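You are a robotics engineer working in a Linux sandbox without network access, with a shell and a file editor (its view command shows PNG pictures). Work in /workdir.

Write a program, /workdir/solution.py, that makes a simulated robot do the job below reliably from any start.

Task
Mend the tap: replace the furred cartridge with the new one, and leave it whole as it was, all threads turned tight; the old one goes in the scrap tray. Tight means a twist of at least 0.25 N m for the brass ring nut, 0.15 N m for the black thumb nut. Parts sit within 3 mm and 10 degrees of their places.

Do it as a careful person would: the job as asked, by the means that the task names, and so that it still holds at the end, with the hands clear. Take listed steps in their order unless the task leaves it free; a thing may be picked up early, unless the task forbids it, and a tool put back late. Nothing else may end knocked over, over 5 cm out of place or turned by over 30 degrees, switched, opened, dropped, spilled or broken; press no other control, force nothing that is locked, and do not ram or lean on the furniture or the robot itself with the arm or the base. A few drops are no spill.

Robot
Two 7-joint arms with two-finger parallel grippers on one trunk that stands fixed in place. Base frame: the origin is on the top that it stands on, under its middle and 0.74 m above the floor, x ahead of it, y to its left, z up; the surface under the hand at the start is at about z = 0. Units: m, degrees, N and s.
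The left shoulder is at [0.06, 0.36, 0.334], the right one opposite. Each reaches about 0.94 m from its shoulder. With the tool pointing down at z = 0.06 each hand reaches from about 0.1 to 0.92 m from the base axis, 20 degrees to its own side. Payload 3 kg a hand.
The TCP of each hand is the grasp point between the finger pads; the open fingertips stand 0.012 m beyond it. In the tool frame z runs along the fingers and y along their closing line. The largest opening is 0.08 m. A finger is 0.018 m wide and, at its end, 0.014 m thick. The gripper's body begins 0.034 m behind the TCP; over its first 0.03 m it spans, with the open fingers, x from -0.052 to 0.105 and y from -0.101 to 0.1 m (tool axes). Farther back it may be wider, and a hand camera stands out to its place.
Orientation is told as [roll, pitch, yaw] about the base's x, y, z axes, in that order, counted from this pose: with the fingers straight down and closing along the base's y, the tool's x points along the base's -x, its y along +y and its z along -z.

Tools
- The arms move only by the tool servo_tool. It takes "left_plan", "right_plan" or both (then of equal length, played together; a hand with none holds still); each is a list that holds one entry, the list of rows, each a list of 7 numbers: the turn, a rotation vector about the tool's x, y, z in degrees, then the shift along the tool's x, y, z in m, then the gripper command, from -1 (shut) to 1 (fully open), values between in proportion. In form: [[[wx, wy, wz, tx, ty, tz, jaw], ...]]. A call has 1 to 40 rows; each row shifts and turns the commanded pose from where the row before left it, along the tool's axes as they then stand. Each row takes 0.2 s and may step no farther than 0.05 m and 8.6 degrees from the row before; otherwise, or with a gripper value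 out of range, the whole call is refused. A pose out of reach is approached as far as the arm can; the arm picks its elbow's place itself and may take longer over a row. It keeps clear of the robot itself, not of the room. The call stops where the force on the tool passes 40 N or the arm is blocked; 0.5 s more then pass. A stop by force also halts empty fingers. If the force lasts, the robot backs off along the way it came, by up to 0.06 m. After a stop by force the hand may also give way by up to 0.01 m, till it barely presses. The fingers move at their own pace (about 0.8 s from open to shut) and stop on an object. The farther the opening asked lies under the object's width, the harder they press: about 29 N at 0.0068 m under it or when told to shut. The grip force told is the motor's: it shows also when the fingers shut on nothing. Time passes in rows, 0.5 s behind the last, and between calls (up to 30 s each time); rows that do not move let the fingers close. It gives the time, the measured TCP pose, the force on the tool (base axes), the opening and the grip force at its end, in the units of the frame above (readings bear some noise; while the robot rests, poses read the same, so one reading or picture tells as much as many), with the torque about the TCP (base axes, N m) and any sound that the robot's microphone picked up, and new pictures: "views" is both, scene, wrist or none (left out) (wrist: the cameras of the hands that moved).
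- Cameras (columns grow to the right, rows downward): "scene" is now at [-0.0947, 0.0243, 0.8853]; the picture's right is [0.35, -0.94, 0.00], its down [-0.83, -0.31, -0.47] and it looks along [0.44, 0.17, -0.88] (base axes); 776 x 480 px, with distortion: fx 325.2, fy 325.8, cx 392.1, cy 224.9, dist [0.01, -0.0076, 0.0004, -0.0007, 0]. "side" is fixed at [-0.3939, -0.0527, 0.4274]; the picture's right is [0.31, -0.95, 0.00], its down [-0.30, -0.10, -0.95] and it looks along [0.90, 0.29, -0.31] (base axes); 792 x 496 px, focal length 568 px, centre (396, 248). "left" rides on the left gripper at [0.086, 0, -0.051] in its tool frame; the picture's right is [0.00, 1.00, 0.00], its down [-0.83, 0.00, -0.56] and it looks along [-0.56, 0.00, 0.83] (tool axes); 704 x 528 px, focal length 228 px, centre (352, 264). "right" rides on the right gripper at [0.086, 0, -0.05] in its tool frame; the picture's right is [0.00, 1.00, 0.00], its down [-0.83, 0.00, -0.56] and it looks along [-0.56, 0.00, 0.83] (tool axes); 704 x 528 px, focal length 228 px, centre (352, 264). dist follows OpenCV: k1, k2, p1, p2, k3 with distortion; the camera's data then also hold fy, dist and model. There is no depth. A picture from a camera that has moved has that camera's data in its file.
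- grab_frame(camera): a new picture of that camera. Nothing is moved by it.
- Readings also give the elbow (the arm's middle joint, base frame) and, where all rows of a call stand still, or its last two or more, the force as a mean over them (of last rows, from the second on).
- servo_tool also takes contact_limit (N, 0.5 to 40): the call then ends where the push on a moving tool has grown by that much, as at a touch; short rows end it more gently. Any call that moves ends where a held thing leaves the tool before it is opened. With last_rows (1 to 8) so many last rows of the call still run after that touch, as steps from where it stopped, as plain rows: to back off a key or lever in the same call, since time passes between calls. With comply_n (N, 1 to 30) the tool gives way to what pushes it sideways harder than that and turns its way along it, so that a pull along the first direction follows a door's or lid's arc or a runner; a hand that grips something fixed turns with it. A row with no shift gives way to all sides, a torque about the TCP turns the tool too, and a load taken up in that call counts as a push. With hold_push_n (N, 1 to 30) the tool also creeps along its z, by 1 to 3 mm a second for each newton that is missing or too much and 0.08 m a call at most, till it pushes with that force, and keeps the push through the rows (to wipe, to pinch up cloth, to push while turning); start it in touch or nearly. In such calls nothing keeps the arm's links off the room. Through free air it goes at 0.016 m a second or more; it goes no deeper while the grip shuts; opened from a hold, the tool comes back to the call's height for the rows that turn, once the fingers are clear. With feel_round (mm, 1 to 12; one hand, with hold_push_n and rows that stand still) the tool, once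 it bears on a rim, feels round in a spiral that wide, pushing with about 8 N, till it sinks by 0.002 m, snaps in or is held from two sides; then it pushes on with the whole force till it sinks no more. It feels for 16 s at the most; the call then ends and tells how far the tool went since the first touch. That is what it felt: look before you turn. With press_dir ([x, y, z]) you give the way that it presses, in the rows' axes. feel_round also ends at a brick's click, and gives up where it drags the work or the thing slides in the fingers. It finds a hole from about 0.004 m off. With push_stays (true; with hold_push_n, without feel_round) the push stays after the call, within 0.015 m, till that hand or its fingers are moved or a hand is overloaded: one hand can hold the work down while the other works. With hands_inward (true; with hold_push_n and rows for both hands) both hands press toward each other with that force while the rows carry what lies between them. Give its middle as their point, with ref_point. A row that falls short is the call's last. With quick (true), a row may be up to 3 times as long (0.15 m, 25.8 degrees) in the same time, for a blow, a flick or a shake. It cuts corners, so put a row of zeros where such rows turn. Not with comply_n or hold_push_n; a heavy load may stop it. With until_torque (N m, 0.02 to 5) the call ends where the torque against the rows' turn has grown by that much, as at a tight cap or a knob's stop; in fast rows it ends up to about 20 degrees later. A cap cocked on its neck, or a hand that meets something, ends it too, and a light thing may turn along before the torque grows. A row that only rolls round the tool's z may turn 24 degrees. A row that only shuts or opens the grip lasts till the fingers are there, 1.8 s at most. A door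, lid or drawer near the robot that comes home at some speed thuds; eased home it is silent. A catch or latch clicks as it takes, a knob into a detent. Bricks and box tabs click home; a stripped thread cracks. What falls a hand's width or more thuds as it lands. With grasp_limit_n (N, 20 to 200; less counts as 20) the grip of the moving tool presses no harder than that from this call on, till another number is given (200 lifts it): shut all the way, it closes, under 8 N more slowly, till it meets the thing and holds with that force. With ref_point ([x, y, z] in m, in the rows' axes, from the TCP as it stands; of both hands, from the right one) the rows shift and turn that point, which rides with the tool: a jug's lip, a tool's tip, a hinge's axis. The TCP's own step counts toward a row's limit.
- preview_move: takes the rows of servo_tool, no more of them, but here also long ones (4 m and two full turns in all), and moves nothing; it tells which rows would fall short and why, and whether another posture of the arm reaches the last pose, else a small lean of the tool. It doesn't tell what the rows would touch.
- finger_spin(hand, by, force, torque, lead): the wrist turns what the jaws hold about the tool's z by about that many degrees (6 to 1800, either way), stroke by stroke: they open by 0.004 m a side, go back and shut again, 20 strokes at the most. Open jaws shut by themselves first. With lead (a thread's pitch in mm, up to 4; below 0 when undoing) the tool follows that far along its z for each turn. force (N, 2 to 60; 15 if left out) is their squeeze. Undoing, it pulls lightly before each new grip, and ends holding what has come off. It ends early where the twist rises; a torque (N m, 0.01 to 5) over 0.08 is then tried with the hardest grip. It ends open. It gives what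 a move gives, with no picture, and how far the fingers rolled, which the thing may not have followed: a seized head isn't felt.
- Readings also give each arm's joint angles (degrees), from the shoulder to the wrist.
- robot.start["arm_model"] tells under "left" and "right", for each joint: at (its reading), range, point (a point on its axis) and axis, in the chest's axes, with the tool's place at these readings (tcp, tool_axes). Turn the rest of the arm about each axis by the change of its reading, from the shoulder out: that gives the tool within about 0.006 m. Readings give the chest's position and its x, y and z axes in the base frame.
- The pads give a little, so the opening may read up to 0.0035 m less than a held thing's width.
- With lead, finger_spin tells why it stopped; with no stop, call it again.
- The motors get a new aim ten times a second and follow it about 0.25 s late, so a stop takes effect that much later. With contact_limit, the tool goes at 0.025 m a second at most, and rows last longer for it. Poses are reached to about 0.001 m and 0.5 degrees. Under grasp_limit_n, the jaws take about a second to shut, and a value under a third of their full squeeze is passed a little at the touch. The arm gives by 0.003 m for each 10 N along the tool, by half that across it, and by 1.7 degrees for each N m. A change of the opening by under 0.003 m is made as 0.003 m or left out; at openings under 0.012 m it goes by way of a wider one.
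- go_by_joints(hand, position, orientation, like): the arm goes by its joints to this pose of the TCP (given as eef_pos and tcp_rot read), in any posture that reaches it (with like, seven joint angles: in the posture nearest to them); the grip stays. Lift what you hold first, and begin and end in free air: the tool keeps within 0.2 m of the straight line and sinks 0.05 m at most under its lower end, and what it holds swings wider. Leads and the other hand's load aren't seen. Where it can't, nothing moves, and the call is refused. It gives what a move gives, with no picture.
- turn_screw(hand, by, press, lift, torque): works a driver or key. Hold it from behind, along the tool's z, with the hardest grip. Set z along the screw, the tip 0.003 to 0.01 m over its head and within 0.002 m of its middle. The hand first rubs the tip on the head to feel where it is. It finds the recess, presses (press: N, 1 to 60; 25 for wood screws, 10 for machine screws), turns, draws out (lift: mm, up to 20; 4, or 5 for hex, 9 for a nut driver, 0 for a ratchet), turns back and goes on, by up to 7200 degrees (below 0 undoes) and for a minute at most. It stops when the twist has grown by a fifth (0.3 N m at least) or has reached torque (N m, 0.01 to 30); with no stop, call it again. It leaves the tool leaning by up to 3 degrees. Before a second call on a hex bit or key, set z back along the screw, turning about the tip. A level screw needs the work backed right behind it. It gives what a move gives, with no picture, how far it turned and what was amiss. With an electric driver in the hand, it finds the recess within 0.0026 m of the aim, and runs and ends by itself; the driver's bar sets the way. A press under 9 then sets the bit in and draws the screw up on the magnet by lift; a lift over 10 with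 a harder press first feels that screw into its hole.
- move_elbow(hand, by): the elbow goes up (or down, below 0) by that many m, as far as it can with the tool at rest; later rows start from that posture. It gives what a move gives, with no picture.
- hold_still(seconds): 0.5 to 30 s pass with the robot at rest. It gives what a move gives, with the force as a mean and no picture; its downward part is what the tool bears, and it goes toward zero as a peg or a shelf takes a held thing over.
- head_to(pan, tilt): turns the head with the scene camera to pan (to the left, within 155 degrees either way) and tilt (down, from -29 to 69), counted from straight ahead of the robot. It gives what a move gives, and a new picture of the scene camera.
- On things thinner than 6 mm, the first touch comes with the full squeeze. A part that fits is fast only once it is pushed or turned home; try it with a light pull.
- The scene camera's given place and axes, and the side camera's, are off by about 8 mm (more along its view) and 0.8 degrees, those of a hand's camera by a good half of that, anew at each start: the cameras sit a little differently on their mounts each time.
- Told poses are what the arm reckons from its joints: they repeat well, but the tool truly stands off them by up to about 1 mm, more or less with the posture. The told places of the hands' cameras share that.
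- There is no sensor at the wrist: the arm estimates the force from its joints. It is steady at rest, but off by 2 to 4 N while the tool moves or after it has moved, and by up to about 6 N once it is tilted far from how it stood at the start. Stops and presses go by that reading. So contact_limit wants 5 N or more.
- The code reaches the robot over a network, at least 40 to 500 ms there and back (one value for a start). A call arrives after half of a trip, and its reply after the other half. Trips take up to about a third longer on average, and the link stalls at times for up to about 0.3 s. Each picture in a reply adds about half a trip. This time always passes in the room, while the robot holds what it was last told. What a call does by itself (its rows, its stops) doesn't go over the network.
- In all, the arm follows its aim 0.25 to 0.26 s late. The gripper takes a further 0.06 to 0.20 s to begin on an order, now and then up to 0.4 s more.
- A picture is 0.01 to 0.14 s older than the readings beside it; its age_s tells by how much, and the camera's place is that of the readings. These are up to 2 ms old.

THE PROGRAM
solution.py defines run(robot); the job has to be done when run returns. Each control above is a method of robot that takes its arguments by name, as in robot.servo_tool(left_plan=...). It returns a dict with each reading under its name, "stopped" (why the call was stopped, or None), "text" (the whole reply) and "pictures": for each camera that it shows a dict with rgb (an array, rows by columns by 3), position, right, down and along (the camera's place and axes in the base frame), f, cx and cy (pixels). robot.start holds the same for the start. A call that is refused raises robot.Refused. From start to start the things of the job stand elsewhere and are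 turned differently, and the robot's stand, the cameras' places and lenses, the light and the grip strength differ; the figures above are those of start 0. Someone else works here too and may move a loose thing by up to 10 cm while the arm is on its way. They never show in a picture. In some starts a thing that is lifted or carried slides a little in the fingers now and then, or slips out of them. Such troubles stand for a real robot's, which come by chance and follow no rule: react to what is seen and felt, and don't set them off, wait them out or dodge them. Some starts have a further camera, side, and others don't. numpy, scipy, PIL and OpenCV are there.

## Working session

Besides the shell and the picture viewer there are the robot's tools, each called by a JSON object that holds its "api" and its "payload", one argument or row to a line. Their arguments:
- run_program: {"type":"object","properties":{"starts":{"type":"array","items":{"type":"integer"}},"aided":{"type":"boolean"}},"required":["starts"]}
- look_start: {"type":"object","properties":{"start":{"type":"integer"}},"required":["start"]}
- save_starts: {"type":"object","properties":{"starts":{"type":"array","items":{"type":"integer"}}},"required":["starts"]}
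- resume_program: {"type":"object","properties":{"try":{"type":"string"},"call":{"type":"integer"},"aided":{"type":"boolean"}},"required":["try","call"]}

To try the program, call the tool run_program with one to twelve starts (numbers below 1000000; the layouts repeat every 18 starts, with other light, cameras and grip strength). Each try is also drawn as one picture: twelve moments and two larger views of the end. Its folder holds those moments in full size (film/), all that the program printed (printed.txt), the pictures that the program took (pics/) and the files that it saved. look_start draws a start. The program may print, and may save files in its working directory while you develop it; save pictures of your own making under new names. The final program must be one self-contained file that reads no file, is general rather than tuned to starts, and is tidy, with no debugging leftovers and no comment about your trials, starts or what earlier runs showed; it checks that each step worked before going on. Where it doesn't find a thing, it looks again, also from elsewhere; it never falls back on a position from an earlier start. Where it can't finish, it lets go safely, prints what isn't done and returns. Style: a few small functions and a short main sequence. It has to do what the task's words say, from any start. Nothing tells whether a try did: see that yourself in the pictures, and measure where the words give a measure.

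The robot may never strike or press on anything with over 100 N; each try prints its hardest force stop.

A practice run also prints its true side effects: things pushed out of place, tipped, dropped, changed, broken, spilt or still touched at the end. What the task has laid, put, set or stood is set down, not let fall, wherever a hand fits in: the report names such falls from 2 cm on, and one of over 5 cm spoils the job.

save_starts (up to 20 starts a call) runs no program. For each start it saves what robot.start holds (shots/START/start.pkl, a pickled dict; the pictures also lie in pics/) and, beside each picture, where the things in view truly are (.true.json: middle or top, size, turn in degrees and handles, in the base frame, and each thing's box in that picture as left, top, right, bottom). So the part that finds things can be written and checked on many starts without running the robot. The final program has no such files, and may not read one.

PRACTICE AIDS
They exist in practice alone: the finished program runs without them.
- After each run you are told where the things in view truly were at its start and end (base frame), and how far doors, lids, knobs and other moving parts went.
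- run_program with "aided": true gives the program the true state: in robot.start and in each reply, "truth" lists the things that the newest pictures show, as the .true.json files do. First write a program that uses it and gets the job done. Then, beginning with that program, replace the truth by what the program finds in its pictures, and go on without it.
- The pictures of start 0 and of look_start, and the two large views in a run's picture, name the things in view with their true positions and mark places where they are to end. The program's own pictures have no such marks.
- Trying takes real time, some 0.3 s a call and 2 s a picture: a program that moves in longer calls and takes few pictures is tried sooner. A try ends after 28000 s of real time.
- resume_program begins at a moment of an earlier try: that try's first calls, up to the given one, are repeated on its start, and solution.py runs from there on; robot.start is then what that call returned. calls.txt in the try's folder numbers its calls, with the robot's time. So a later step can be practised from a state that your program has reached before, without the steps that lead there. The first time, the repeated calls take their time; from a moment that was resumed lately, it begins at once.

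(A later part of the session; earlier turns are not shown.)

```bash
cd /workdir && ls . src dev old runs && wc -l src/*.py && cat src/a_geometry.py src/b_things.py
```

```text
.:
dev
old
pics
runs
shots
solution.py
src
start0

dev:
collect.py
e1.py
e10.py
e11.py
e2.py
e3.py
e4.py
e5.py
e6.py
e7.py
e8.py
e9.py
fake.py
geo.py
hough.py
hough2.py
lib.py
m1.py
m2.py
ov.py
show.py
v.py

old:
a_geometry.py
b_things.py
c_arm.py

runs:
002_start0
003_start0
004_start0
005_start0
006_start0
007_start0
008_start0
009_start0
010_start0
011_start0
012_start1
012_start3
012_start5
012_start6
013_start1
013_start3
013_start5
013_start6
013_start7
013_start8
014_start1
014_start3
015_start0
015_start1
015_start12
015_start14
015_start15
015_start17
015_start2
015_start3
015_start4
015_start6
015_start7
015_start8

src:
a_geometry.py
b_things.py
c_sight.py
d_arm.py
  120 src/a_geometry.py
  111 src/b_things.py
  198 src/c_sight.py
  195 src/d_arm.py
  624 total
"""Mend the tap: strip it, swap the cartridge and build it up again."""
import cv2
import numpy as np
from numpy.linalg import inv, norm
from scipy.spatial import ConvexHull
from scipy.spatial.distance import cdist
from scipy.spatial.transform import Rotation

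DOWN = np.diag([-1.0, 1.0, -1.0, 1.0])


class Retry(Exception):
    """A step went wrong in a way that another go may mend."""


class Slipped(Retry):
    """The load is no longer held as it was."""


class GiveUp(Exception):
    """The job can't be finished."""


# ---------------------------------------------------------------- geometry

def twist(shift, turn=(0, 0, 0)):
    result = np.eye(4)
    result[:3, :3] = cv2.Rodrigues(np.asarray(turn, float))[0]
    result[:3, 3] = shift
    return result


def pose(at=(0, 0, 0), yaw=0.0, pitch=0.0, roll=0.0):
    result = twist(at)
    result[:3, :3] = Rotation.from_euler("xyz", [roll, pitch, yaw], degrees=True).as_matrix()
    return result


def turn_of(transform):
    return Rotation.from_matrix(transform[:3, :3]).as_rotvec()


def apply(transform, points):
    return points @ transform[:3, :3].T + transform[:3, 3]


def raised(transform, by):
    return twist((0, 0, by)) @ transform


def heading(vector):
    return np.degrees(np.arctan2(vector[1], vector[0]))


def tilt(transform):
    return np.degrees(np.arccos(transform[2, 2].clip(-1, 1)))


def apart(a, b):
    return norm(a[:3, 3] - b[:3, 3])


def between(start, goal, share):
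    step = inv(start) @ goal
    return start @ twist(step[:3, 3] * share, turn_of(step) * share)


def grid(middle, radius, step):
    """Points on the table within a circle."""
    ticks = np.arange(-int(radius / step), int(radius / step) + 1) * step
    points = np.stack(np.meshgrid(ticks, ticks, [0.0]), -1).reshape(-1, 3)
    return points[norm(points, axis=1) <= radius] + [middle[0], middle[1], 0]


def box_distance(points, low, high):
    """How near the points come to a box."""
    return norm(np.maximum(np.maximum(low - points, points - high), 0), axis=1).min(initial=1.0)


class Solid:
    """A convex piece of a thing, with sample points on its edges and faces."""

    def __init__(self, corners_mm, colour=""):
        self.corners, self.colour = np.array(corners_mm, float) / 1000, colour
        hull = ConvexHull(self.corners)
        normals = hull.equations[:, :3]
        spacing = max(0.002, np.ptp(self.corners, axis=0).max() / 50)
        edges, skin = [], []
        for face, (triangle, neighbours) in enumerate(zip(hull.simplices, hull.neighbors)):
            for opposite, other in enumerate(neighbours):
                if other > face and normals[face] @ normals[other] < 0.9999:
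                    a, b = self.corners[np.delete(triangle, opposite)]
                    count = max(1, round(norm(b - a) / spacing))
                    along = (b - a) / count * np.sign(np.cross(normals[face], normals[other]) @ (b - a))
                    edges += [[a + (b - a) * (k + 0.5) / count, along, normals[face], normals[other]]
                              for k in range(count)]
            a, b, c = self.corners[triangle]
            count = int(max(norm(b - a), norm(c - a)) / spacing / 2) + 1
            skin += [a + ((b - a) * i + (c - a) * j) / count for i in range(count + 1) for j in range(count + 1 - i)]
        self.planes = np.unique(hull.equations.round(7), axis=0)
        self.edges, self.skin = np.array(edges), np.array(skin)

    def hides(self, eye, points):
        room = -(self.planes[:, :3] @ eye + self.planes[:, 3]) - 0.0003
        rate = (points - eye) @ self.planes[:, :3].T + 1e-12
        return np.where(rate < 0, room / rate, 0).max(1) < np.where(rate > 0, room / rate, 1).min(1).clip(max=1)


def lathe(profile, colour=""):
    angles = np.radians(np.arange(0, 360, 10))
    return Solid([(r * np.cos(a), r * np.sin(a), z) for r, z in profile for a in angles], colour)


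def hole(radius, z):
    """The rim of a hole, as a disc too thin to hide anything."""
    return lathe([(radius, z - 0.1), (radius, z + 0.1)])


def block(xs, ys, zs, colour=""):
    return Solid([(x, y, z) for x in xs for y in ys for z in zs], colour)


# ------------------------------------------------------------------ things

class Thing:
    """A rigid thing. Its origin is the middle of its foot; its first solid has its main colour.

    rests: the (pitch, roll) angles that it may lie at; yaws: the headings that look different.
    """

    def __init__(self, name, solids, rests=((0, 0),), yaws=range(0, 360, 15)):
        self.name, self.solids, self.pose = name, solids, None
        self.edges = np.concatenate([solid.edges for solid in solids])
        self.colours = np.concatenate([[solid.colour] * len(solid.edges) for solid in solids])
        skin = np.concatenate([solid.skin for solid in solids])
        self.low, self.high = skin.min(0), skin.max(0)
        self.points = skin[np.unique(np.round(skin / 0.005), axis=0, return_index=True)[1]]
        self.size = norm(self.high - self.low)
        self.corners = np.concatenate([solid.corners for solid in solids])
        self.rests = [self.resting(pose(yaw=yaw, pitch=pitch) @ pose(yaw=spin))
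                      for pitch, spin in rests for yaw in (range(0, 360, 15) if pitch % 180 else yaws)]

    def resting(self, where):
        """The pose raised or lowered so that the thing just touches the table."""
        return raised(where, -apply(where, self.corners)[:, 2].min())


class Part(Thing):
    """A part of the tap.

    seat: height of its foot on the tap; hold: height of the TCP over its foot;
    width: what the jaws take; sides: tool headings that fit it (any, if it is round).
    """

    def __init__(self, name, solids, rests, seat, hold, width, sides=(), pitch=0.0, torque=0.0):
        super().__init__(name, solids, rests, range(0, 360, 15) if sides else [0])
        self.seat, self.hold, self.width, self.sides = seat, hold, width, sides
        self.pitch, self.torque = pitch, torque


def cartridge(name, body, stem):
    solids = [lathe([(17.5, 0), (17.5, 34.6)], body), lathe([(12, 34.6), (12, 46.5)], body),
              block((-2.5, 2.5), (-20.3, -16), (12, 28), "beige"),
              block((-4.5, 4.5), (-4.5, 4.5), (46.5, 66.8), stem), lathe([(2.9, 66.8), (2.9, 77), (1.8, 78.4)], stem)]
    rests = [(0, 0)] + [(90, spin) for spin in range(0, 360, 30)]
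    return Part(name, solids, rests, seat=0.078, hold=0.063, width=0.009, sides=(90, 0, 180, 270))


def fingers(gap):
    """The pads and what carries them, in the tool's frame."""
    pads = [block((-9, 9), (side * (500 * gap + 0.7), side * (500 * gap + 9.4)), (-4.6, 10.4)) for side in (1, -1)]
    links = [Solid([(x, side * (500 * gap + y), z) for x in (-10, 10) for y, z in outline])
             for outline in ([(9.4, 10.4), (15, 10.4), (9.4, -4.6), (15, -4.6)], [(9, -4.6), (20, -4.6), (12, -40), (28, -40)])
             for side in (1, -1)]
    return pads, links + [block((-26, 26), (-101, 101), (-100, -36))]


class Scene:
    def __init__(self, shoulders):
        screws = [Solid(hole(4, 18.8).corners * 1000 + (x, y, 0)) for x in (-48, 48) for y in (-38, 38)]
        self.tap = Thing("tap", [block((-60, 60), (-50, 50), (0, 18), "wood"), lathe([(27.7, 18), (27.7, 98)]),
                                 block((0, 140), (-12.7, 12.7), (50, 62.5), "chrome"),
                                 lathe([(19.5, 98), (19.5, 109)])] + screws)
        rim = [(x * (50 + 10 * np.cos(a)), y * (40 + 10 * np.sin(a)), z) for a in np.radians([0, 22, 45, 68, 90])
               for x in (1, -1) for y in (1, -1) for z in (0, 29)]
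        self.tray = Thing("scrap tray", [Solid(rim, "yellow")], yaws=range(0, 180, 15))
        self.leaflet = Thing("leaflet", [Solid([(x, y, z) for x in (-210, 210) for y, z in ((-96, 0), (38, 265), (96, 0))],
                                               "white")], yaws=range(0, 360, 10))
        disc = [(0, 0), (180, 0), (90, 0)]
        self.knob = Part("black thumb nut", [lathe([(12.3, 0), (12.3, 14), (8, 16), (2, 17)], "black")],
                         disc, seat=0.150, hold=0.0145, width=0.024, pitch=1.0, torque=0.3)
        self.lever = Part("mixer lever", [lathe([(19, 0), (19, 17.8), (16, 21)], "chrome"),
                                          block((0, 79.2), (-7.3, 7.3), (9, 15.7), "chrome"),
                                          hole(3.4, 21), block((-4.8, 4.8), (-4.8, 4.8), (-0.1, 0.1))],
                          [(0, 0), (180, 0), (90, 82), (90, -82)], seat=0.129, hold=0.014, width=0.038, sides=(180, 0))
        self.cover = Part("chrome cover", [lathe([(27.7, 0), (27.7, 23.8), (24, 27.8)], "chrome"),
                                           hole(12.8, 27.8), hole(25.5, 0)], disc, seat=0.098, hold=0.0265, width=0.055)
        self.ring = Part("brass ring nut", [lathe([(24.2, 0), (24.2, 16.2)], "brass"), hole(12.8, 16.6), hole(20.5, 0)],
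                         disc, seat=0.102, hold=0.017, width=0.048, pitch=1.5, torque=0.45)
        self.old = cartridge("furred cartridge", "beige", "")
        self.new = cartridge("new cartridge", "blue", "brass")
        self.parts = [self.knob, self.lever, self.cover, self.ring, self.old, self.new]
        self.things = [self.tap, self.tray, self.leaflet] + self.parts + self.robot_bodies(shoulders)

    @staticmethod
    def robot_bodies(shoulders):
        mast = Thing("mast", [block((-100, 85), (-45, 45), (0, 130)),
                              Solid([(x - 0.17 * z, y, z) for x in (-15, 45) for y in (-25, 25) for z in (100, 700)])])
        mast.pose = pose()
        bases = [Thing("base", [lathe([(85, 0), (65, 250)]), lathe([(120, 265), (120, 400)])]) for _ in shoulders]
        for base, shoulder in zip(bases, shoulders):
            base.pose = pose((*shoulder[:2], 0))
        return [mast] + bases

    def whole_tap(self):
        """The tap with its three outer parts, as one thing."""
        return Thing("tap", self.tap.solids + [Solid((solid.corners + (0, 0, part.seat)) * 1000, solid.colour)
                                               for part in self.parts[:3] for solid in part.solids])

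    def seat(self, part, turn=0.0):
        return self.tap.pose @ pose((0, 0, part.seat), turn)

    def on_tap(self, part):
        at = part.pose[:3, 3] - self.tap.pose[:3, 3]
        return norm(at[:2]) < 0.025 and at[2] > 0.06

    def placed(self):
        return [thing for thing in self.things if thing.pose is not None]

    def obstacles(self, without=None):
        return np.concatenate([apply(thing.pose, thing.points) for thing in self.placed() if thing is not without])
```

```bash
cd /workdir && cat src/c_sight.py src/d_arm.py
```

```text
# ------------------------------------------------------------------- sight

# Middle and spread of log(red / green), log(blue / green) and log(green), counted from the table's.
COLOURS = {"table": ((-0.03, 0.01, 0.0), (0.16, 0.1, 0.7)), "wood": ((-0.27, -0.14, 0.35), (0.13, 0.11, 0.6)),
           "yellow": ((-0.32, -0.7, 0.6), (0.2, 0.35, 0.7)), "blue": ((-0.8, 0.48, -0.1), (0.4, 0.28, 1.2)),
           "white": ((-0.47, 0.07, 0.95), (0.17, 0.14, 0.6)), "black": ((-0.47, 0.09, -0.5), (0.22, 0.17, 0.8)),
           "chrome": ((-0.47, 0.07, 0.6), (0.2, 0.17, 1.0)), "brass": ((-0.15, -0.6, 0.2), (0.35, 0.28, 1.3)),
           "beige": ((-0.38, -0.06, 0.6), (0.17, 0.14, 0.9))}
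FLAT = (0.008, 0.008, 0, 0, 0, 0.2)
FREE = (0.006, 0.006, 0.004, 0.1, 0.1, 0.2)
FIXED = (0,) * 6


def sample(image, pixels):
    """The image's values at pixels given as rows by columns by 2."""
    return cv2.remap(image, pixels.astype(np.float32), None, cv2.INTER_LINEAR)


class View:
    """A picture, its camera, and the screens: (thing, solids, pose) of what may stand before others."""

    def __init__(self, picture, mount=np.eye(4), screens=()):
        self.told = np.eye(4)
        self.told[:3] = np.transpose([picture[key] for key in ("right", "down", "along", "position")])
        self.pose, self.screens, self.maps = self.told @ mount, list(screens), {}
        self.focal = np.array([picture["f"], picture.get("fy", picture["f"])])
        self.centre = np.array([picture["cx"], picture["cy"]]) - 0.5
        self.shades = cv2.GaussianBlur(np.log(picture["rgb"].astype(np.float32) + 12), (0, 0), 0.7)
        tones = self.shades @ np.float32([[1, 0, 0], [-1, -1, 1], [0, 1, 0]])
        red = tones[::4, ::4][tones[::4, ::4, :2].sum(2) > 0.22]
        self.tones = tones - np.median(np.r_[red, [(0.55, -0.19, 4.3)] * 200], axis=0).astype(np.float32)

    def project(self, points):
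        local = apply(inv(self.pose), points)
        return local[..., :2] / np.maximum(local[..., 2:], 0.001) * self.focal + self.centre

    def sees(self, points, thing=None):
        pixels = self.project(points)
        seen = ((pixels > 5) & (pixels < np.array(self.shades.shape[1::-1]) - 6)).all(1)
        for owner, solids, where in self.screens:
            if owner is not thing:
                eye, local = apply(inv(where), self.pose[:3, 3]), apply(inv(where), points)
                for solid in solids:
                    seen[seen] = ~solid.hides(eye, local[seen])
        return seen

    def likeness(self, colour, blur):
        """How much each pixel has that colour, and the slopes of that along columns and rows."""
        blur = 2 ** (round(2 * np.log2(max(blur, 1))) / 2)
        if (colour, blur) not in self.maps:
            middle, spread = np.float32(COLOURS[colour])
            like = cv2.GaussianBlur(np.exp(-(((self.tones - middle) / spread) ** 2).sum(2)), (0, 0), blur)
            self.maps[colour, blur] = np.dstack([like] + [slope * 2.5 * blur for slope in np.gradient(like)[::-1]])
        return self.maps[colour, blur]

    def pixels_per_metre(self, point):
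        return self.focal[0] / norm(point - self.pose[:3, 3])

    def outline(self, thing, where):
        """The edges that show: their places, their runs, their colours and the side that the colour is on."""
        eye = apply(inv(where), self.pose[:3, 3])
        places, runs, normals = thing.edges[:, 0], thing.edges[:, 1], thing.edges[:, 2:]
        facing = np.einsum("efk,ek->ef", normals, eye - places) > 0
        crease = np.einsum("ek,ek->e", normals[:, 0], normals[:, 1]) < 0.85
        shown = (facing[:, 0] != facing[:, 1]) | (facing[:, 0] & crease)
        for solid in thing.solids:
            shown[shown] = ~solid.hides(eye, places[shown])
        shown[shown] = self.sees(apply(where, places[shown]), thing)
        # Chrome shows its own colour only on faces that mirror the ceiling.
        coloured = facing & ((thing.colours != "chrome")[:, None] | (normals @ where[2, :3] > 0.5))
        side = (coloured[:, 0] * 1.0 - coloured[:, 1]) * (thing.colours != "")
        return apply(where, places[shown]), runs[shown] @ where[:3, :3].T, thing.colours[shown], side[shown]

    def crossing(self, outline):
        """An outline's pixels, the way across it at each, and the length that each stands for."""
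        pixels = self.project(outline[0])
        along = self.project(outline[0] + outline[1]) - pixels
        length = norm(along, axis=1) + 1e-9
        return pixels, along[:, ::-1] * [1, -1] / length[:, None], length

    def colour_steps(self, outline, pixels, across, blur):
        """How far each outline point's colour drops across it, at a row of pixels for each point."""
        steps, colours, side = np.zeros(pixels.shape[:2]), outline[2], outline[3]
        for colour in np.unique(colours[side != 0]):
            some = colours == colour
            slopes = sample(self.likeness(colour, blur), pixels[some])[..., 1:]
            steps[some] = np.einsum("esk,ek->es", slopes, across[some] * side[some, None])
        return steps

    def match(self, outline, pixels, across, reach):
        """The offset from each point to an edge across it, and its weight. Far edges are told by colour."""
        offsets = np.arange(-reach - 1, reach + 1.1, 0.5)
        lines = pixels[:, None] + offsets[:, None] * across[:, None]
        if reach > 3:
            slope = 0.4 * self.colour_steps(outline, lines[:, 1:-1], across, reach / 6).clip(0)
        else:
            shades = sum(sample(self.shades, lines + k * across[:, None, ::-1] * [1, -1]) for k in (-1, 0, 1)) / 3
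            slope = norm(shades[:, 2:] - shades[:, :-2], axis=2)
        before, here, after, offsets = slope[:, :-2], slope[:, 1:-1], slope[:, 2:], offsets[2:-2]
        merit = ((here >= before) & (here > after)) * np.minimum(here, 0.25) * np.exp(-(offsets / reach) ** 2)
        best = np.arange(len(pixels)), merit.argmax(1)
        nudge = (before - after)[best] / np.minimum((before - 2 * here + after)[best], -1e-6)
        return offsets[best[1]] + 0.25 * nudge.clip(-1, 1), (merit[best] > 0) * (here[best] / 0.12 - 0.2).clip(0, 1)


def fit(thing, start, views, leeway, mount_leeway=FIXED, axes=np.eye(4), reaches=(12, 8, 5, 3, 2, 2)):
    """Shift and turn a pose, within the leeway along the axes, till the outline lies on the pictures' edges.

    With mount_leeway the views' cameras are corrected too.
    """
    spread, change = np.r_[leeway, mount_leeway] + 1e-9, np.zeros(12)
    cameras, frame = [view.pose for view in views], twist(start[:3, 3] - axes[:3, 3]) @ axes
    where = start
    for reach in reaches:
        rows = [np.zeros((0, 14))]
        for view in views:
            outline = view.outline(thing, where)
            if len(outline[0]):
                pixels, across, length = view.crossing(outline)
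                offset, weight = view.match(outline, pixels, across, reach)
                local = apply(inv(view.pose), outline[0])
                pull = np.c_[across, -(across * local[:, :2]).sum(1) / local[:, 2]] * view.focal[0] / local[:, 2:]
                framed = pull @ view.pose[:3, :3].T @ frame[:3, :3]
                arms = apply(inv(frame), outline[0]) - change[:3]
                rows.append(np.c_[framed, np.cross(arms, framed), -pull, -np.cross(local, pull),
                                  offset, weight * length.clip(max=3) / 3])
        rows = np.concatenate(rows)
        rates, offset, weight, step = rows[:, :12] * spread, rows[:, 12], rows[:, 13], np.zeros(12)
        for _ in range(5):
            trust = weight / (1 + ((offset - rates @ step) * 4 / reach) ** 2) * 0.4
            step = np.linalg.solve((rates.T * trust) @ rates + np.eye(12), (rates.T * trust) @ offset - change / spread)
        change += step * spread
        where = frame @ twist(change[:3], change[3:6]) @ inv(frame) @ start
        for view, camera in zip(views, cameras):
            view.pose = camera @ twist(change[6:9], change[9:])
    return where


def evidence(thing, where, views):
    """How much speaks for a pose, in pixels of outline, and which share of the outline is found."""
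    found = total = 0.0
    for view in views:
        outline = view.outline(thing, where)
        if len(outline[0]):
            pixels, across, length = view.crossing(outline)
            offset, weight = view.match(outline, pixels, across, 2)
            steps = view.colour_steps(outline, pixels[:, None], across, 1.4)[:, 0]
            found += (weight * np.exp(-offset ** 2) + 1.3 * steps) @ length
            total += (1 + abs(outline[3])) @ length
    return found - 0.3 * total, found / (total + 10)


def best_shift(thing, where, views, shifts, step):
    """The pose, shifted so that the thing's colours agree best with the pictures, after its score."""
    score = np.zeros(len(shifts))
    for view in views:
        outline, scale = view.outline(thing, where), view.pixels_per_metre(where[:3, 3])
        outline = [column[outline[3] != 0][::2] for column in outline]
        _, across, length = view.crossing(outline)
        pixels = view.project(outline[0][:, None] + shifts)
        score += length @ (view.colour_steps(outline, pixels, across, 0.7 * step * scale) - 0.15) / scale
    return score.max(), twist(shifts[score.argmax()]) @ where


def guesses(thing, views, places, step, rests):
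    """Poses at which the thing's colours show, if it rests on one of the places; the best come first."""
    middles, hints = places + (0, 0, min(thing.high[2] / 2, thing.size / 4)), np.zeros(len(places))
    for view in views:
        like = view.likeness(thing.solids[0].colour, 1.5 * step * view.pixels_per_metre(places.mean(0)))
        pixels = view.project(middles).round().astype(int).clip(0, np.array(like.shape[1::-1]) - 1)
        hint = like[pixels[:, 1], pixels[:, 0], 0]
        hints[hint > 0.05] += hint[hint > 0.05] * view.sees(middles[hint > 0.05], thing)
    found = []
    for _ in range(5):
        if hints.max() > 0:
            lead = places[hints.argmax()]
            near = norm(places - lead, axis=1) < 0.55 * thing.size
            found += [best_shift(thing, twist(lead) @ rest, views, places[near] - lead, step) for rest in rests]
            hints[near] = 0
    return [where for _, where in sorted(found, key=lambda guess: -guess[0])]


def likeliest(thing, starts, views, leeway, **options):
    """The best of the poses fitted from these starts, and the share of its outline that is found."""
    fits = [fit(thing, start, views, leeway, reaches=reaches, **options)
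            for start in starts for reaches in ((3, 2, 2), (8, 5, 3, 2, 2))]
    scores = [evidence(thing, where, views) for where in fits]
    return max(((score, where, share) for where, (score, share) in zip(fits, scores)),
               key=lambda result: result[0], default=(0, None, 0))[1:]


def measure(thing, expected, views, leeway, axes=np.eye(4)):
    """Like likeliest, for a thing within about twice the leeway of where it is expected."""
    ticks = [np.arange(-round(2000 * room), round(2000 * room) + 1) * 0.001 for room in leeway[:3]]
    shifts = np.stack(np.meshgrid(*ticks), -1).reshape(-1, 3) @ axes[:3, :3].T
    return likeliest(thing, [expected, best_shift(thing, expected, views, shifts, 0.001)[1]], views, leeway, axes=axes)


# --------------------------------------------------------------------- arm

# Boxes in the tool's frame: the gripper's body, the camera's bar, and a finger counted from its pad.
BODY = np.array([[(-0.03, -0.103, -0.11), (0.03, 0.103, -0.034)], [(-0.053, -0.03, -0.1), (0.106, 0.03, -0.042)]])
FINGER = np.array([[(-0.01, 0, -0.005), (0.01, 0.015, 0.012)], [(-0.011, 0, -0.034), (0.011, 0.027, -0.005)]])
BODY_CORNERS = np.array([(x, y, z) for box in BODY for x in box[:, 0] for y in box[:, 1] for z in box[:, 2]])


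def lean(tool):
    return tilt(tool @ DOWN)


def hover(tool):
    """Where the straight, slow approach to a pose begins."""
    return tool @ twist((0, 0, -np.clip(0.2 - tool[2, 3], 0.035, 0.09) - lean(tool) / 1500))


def finger_clearance(local, gap):
    folded = np.c_[local[:, 0], abs(local[:, 1]) - gap / 2, local[:, 2]]
    return min([box_distance(folded, *box) for box in FINGER] + [box_distance(local, *box) for box in BODY])


class Arm:
    """One arm: its readings, its kinematics and its moves. grasp is the load's pose in the tool's frame."""

    def __init__(self, robot, hand):
        self.robot, self.hand, self.reply = robot, hand, robot.start
        self.model = {key: np.array(value) for key, value in robot.start["arm_model"][hand].items()}
        self.chest, self.home = np.eye(4), np.eye(4)
        self.chest[:3] = np.c_[np.transpose(robot.start["chest axes"]), robot.start["chest position"]]
        self.home[:3] = np.c_[self.model["tool_axes"].T, self.model["tcp"]]
        self.shoulder, self.side = apply(self.chest, self.model["point"][0]), self.model["axis"][0, 2]
        bearing = heading(self.pose[:3, 3] - self.shoulder)
        self.parking = pose((*self.shoulder[:2], 0), bearing) @ pose((0.42, 0, 0.62)) @ DOWN
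        self.jaw, self.load, self.grasp, self.held_gap, self.mount = 1.0, None, None, None, None

    def read(self, name):
        return np.array(self.reply[f"{self.hand}_{name}"])

    @property
    def pose(self):
        return pose(self.read("eef_pos"), *self.read("tcp_rot")[::-1]) @ DOWN

    @property
    def gap(self):
        return float(self.read("finger_gap"))

    def forward(self, joints):
        """The tool's pose, and each joint's place and axis."""
        link, places, axes = self.chest, [], []
        for point, axis, angle in zip(self.model["point"], self.model["axis"], np.radians(joints - self.model["at"])):
            places.append(apply(link, point))
            axes.append(link[:3, :3] @ axis)
            step = twist(point, axis * angle)
            step[:3, 3] -= step[:3, :3] @ point
            link = link @ step
        return link @ self.home, np.array(places), np.array(axes)

    def solve(self, goal):
        """Joint angles for a pose, with the elbow straight up and clear of the limits, or None."""
        low, high = self.model["range"].T
        bearing = heading(goal[:3, 3] - 0.2 * goal[:3, 2] - self.shoulder)
        joints = np.array([self.side * bearing, 0, 0, 140, 0, 40, self.side * (bearing - heading(goal[:3, 1]) + 90)])
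        for _ in range(20):
            tool, places, axes = self.forward(joints)
            error = np.r_[goal[:3, 3] - tool[:3, 3], turn_of(goal @ inv(tool))]
            if norm(error) < 2e-4:
                joints = (joints - (low + high) / 2 + 180) % 360 + (low + high) / 2 - 180
                room = np.minimum(joints - low, high - joints)
                return joints if (room > [20, 10, 0, 0.5, 15, 12, 10]).all() and joints[3] > 35 else None
            jacobian = np.c_[np.cross(axes, tool[:3, 3] - places), axes].T * [1, 1, 0, 1, 1, 1, 1]
            step = jacobian.T @ np.linalg.solve(jacobian @ jacobian.T + 1e-4 * np.eye(6), error)
            joints = joints + np.degrees(step) / max(1, abs(step).max() / 0.4)
        return None

    def wrist(self, joints):
        """The tool's pose, and the middles of balls of 0.07 m that cover the wrist and the forearm."""
        tool, places, _ = self.forward(joints)
        return tool, np.array([tool[:3, 3] - 0.155 * tool[:3, 2], tool[:3, 3] - 0.23 * tool[:3, 2],
                               places[5], 0.7 * places[5] + 0.3 * places[3]])

    def points(self):
        """Points that stand for this hand and wrist, for the other arm to keep clear of."""
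        tool, balls = self.wrist(self.read("joint angles"))
        hand = np.concatenate([np.stack(np.meshgrid(*np.linspace(*box, 5).T), -1).reshape(-1, 3) for box in BODY])
        spokes = 0.07 * Rotation.create_group("I").apply((1, 0, 0))
        return np.r_[apply(tool, hand), (balls[:, None] + spokes).reshape(-1, 3)]

    def clearance(self, joints, points, gap):
        """How near the hand, the wrist and the load come to the points, and all but fingers and load to the table."""
        tool, balls = self.wrist(joints)
        local = apply(inv(tool), points)
        local = local[norm(local, axis=1) < 0.2]
        gaps = [finger_clearance(local, gap), cdist(balls, points).min() - 0.07,
                apply(tool, BODY_CORNERS)[:, 2].min(), balls[:, 2].min() - 0.07]
        if self.load:
            gaps.append(box_distance(apply(inv(self.grasp), local), self.load.low, self.load.high))
        return min(gaps)

    def cost(self, goal, points, gap, margin):
        """How awkward it is to come down to a pose; infinite if it is out of reach or too near the points."""
        for share in (1, 0, 0.33, 0.67):
            joints = self.solve(between(goal, hover(goal), share))
            if joints is None or self.clearance(joints, points, gap) < margin:
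                return np.inf
        low, high = self.model["range"].T
        strain = ((np.array([30, 20, 0, 8, 30, 20, 60]) - np.minimum(joints - low, high - joints)).clip(0)
                  / [30, 20, 1, 8, 30, 20, 30]).sum()
        return strain + abs(joints[6] - self.read("joint angles")[6]) / 200

    def call(self, tool, **options):
        """Use a tool of the robot; tell why it stopped, if it did."""
        try:
            self.reply = getattr(self.robot, tool)(**options)
        except self.robot.Refused as refusal:
            raise Retry(f"a move was refused ({refusal})")
        stopped = self.reply["stopped"]
        if self.load and ("left the tool" in (stopped or "") or abs(self.gap - self.held_gap) > 0.004):
            raise Slipped(f"the {self.load.name} slipped")
        return stopped

    def follow(self, path, **options):
        """Run through the poses, one a row."""
        steps = [inv(a) @ b for a, b in zip([self.pose] + path, path)]
        rows = [[*np.degrees(turn_of(step)).tolist(), *step[:3, 3].tolist(), self.jaw] for step in steps]
        for first in range(0, len(rows), 40):
            plan = {f"{self.hand}_plan": [rows[first:first + 40]]}
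            if stopped := self.call("servo_tool", views="none", **plan, **options):
                return stopped
        return None

    def move(self, goal, step=0.015, **options):
        start = self.pose
        rows = int(max(apart(start, goal) / step, norm(turn_of(inv(start) @ goal)) / 0.1)) + 1
        return self.follow([between(start, goal, (k + 1) / rows) for k in range(rows)], **options)

    def settle(self, goal, step=0.015):
        """Go straight to a pose, as exactly as the joints allow."""
        for _ in range(4):
            if apart(self.pose, goal) < 0.0005 and norm(turn_of(inv(self.pose) @ goal)) < 0.01:
                return
            if stopped := self.move(goal, step):
                raise Retry(f"the {self.hand} hand was stopped ({stopped})")
        if apart(self.pose, goal) > 0.004:
            raise Retry(f"the {self.hand} hand fell short")

    def creep(self, goal, force=7):
        """Go slowly toward a pose till something is touched; tell how far short it ended."""
        self.move(goal, step=0.005, contact_limit=force)
        return apart(self.pose, goal)

    def jaws(self, gap):
        self.jaw = float(np.clip(gap / 0.04 - 1, -1, 1))
        self.follow([self.pose])

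    def hold(self, part):
        self.load, self.grasp, self.held_gap, part.pose = part, inv(self.pose) @ part.pose, self.gap, None

    def let_go(self):
        self.load.pose, self.load = self.pose @ self.grasp, None
        self.jaws(self.gap + 0.02)
        self.move(hover(self.pose))

    def route(self, goal, points):
        """The lowest clear way to a pose: where to rise to, and the joint angles at both ends of the way across."""
        start, now = self.pose, self.read("joint angles")
        for height in np.arange(0.1, 0.5, 0.025):
            first, last = [raised(end, max(0, height - end[2, 3])) for end in (start, goal)]
            begin, end = self.solve(first), self.solve(last)
            if end is None:
                continue
            if begin is None or abs(begin - now)[[0, 2, 4, 6]].max() > 25 or apart(first, start) == 0:
                begin, rise = now, first[:3, 3] - start[:3, 3]
            else:
                rise = np.zeros(3)
            way = np.linspace(begin, end, int(abs(end - begin).max() / 5) + 3)
            if all(self.clearance(joints, points - rise * (1 - k / (len(way) - 1)), self.gap) > 0.022
                   for k, joints in enumerate(way)):
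                return first, last, end
        raise Retry("there is no free way for the hand")

    def travel(self, goal, points):
        first, last, joints = self.route(goal, points)
        if apart(first, self.pose) > 0.002:
            self.move(first)
        stages = int(abs(joints - self.read("joint angles"))[:4].max() / 60) + 1
        for angles in np.linspace(self.read("joint angles"), joints, stages + 1)[1:]:
            tool = last if angles is joints or np.allclose(angles, joints) else self.forward(angles)[0]
            orientation = Rotation.from_matrix((tool @ DOWN)[:3, :3]).as_euler("xyz", degrees=True)
            if stopped := self.call("go_by_joints", hand=self.hand, position=tool[:3, 3].tolist(),
                                    orientation=orientation.tolist(), like=angles.tolist()):
                raise Retry(f"the {self.hand} hand was stopped ({stopped})")
        self.settle(goal)
```

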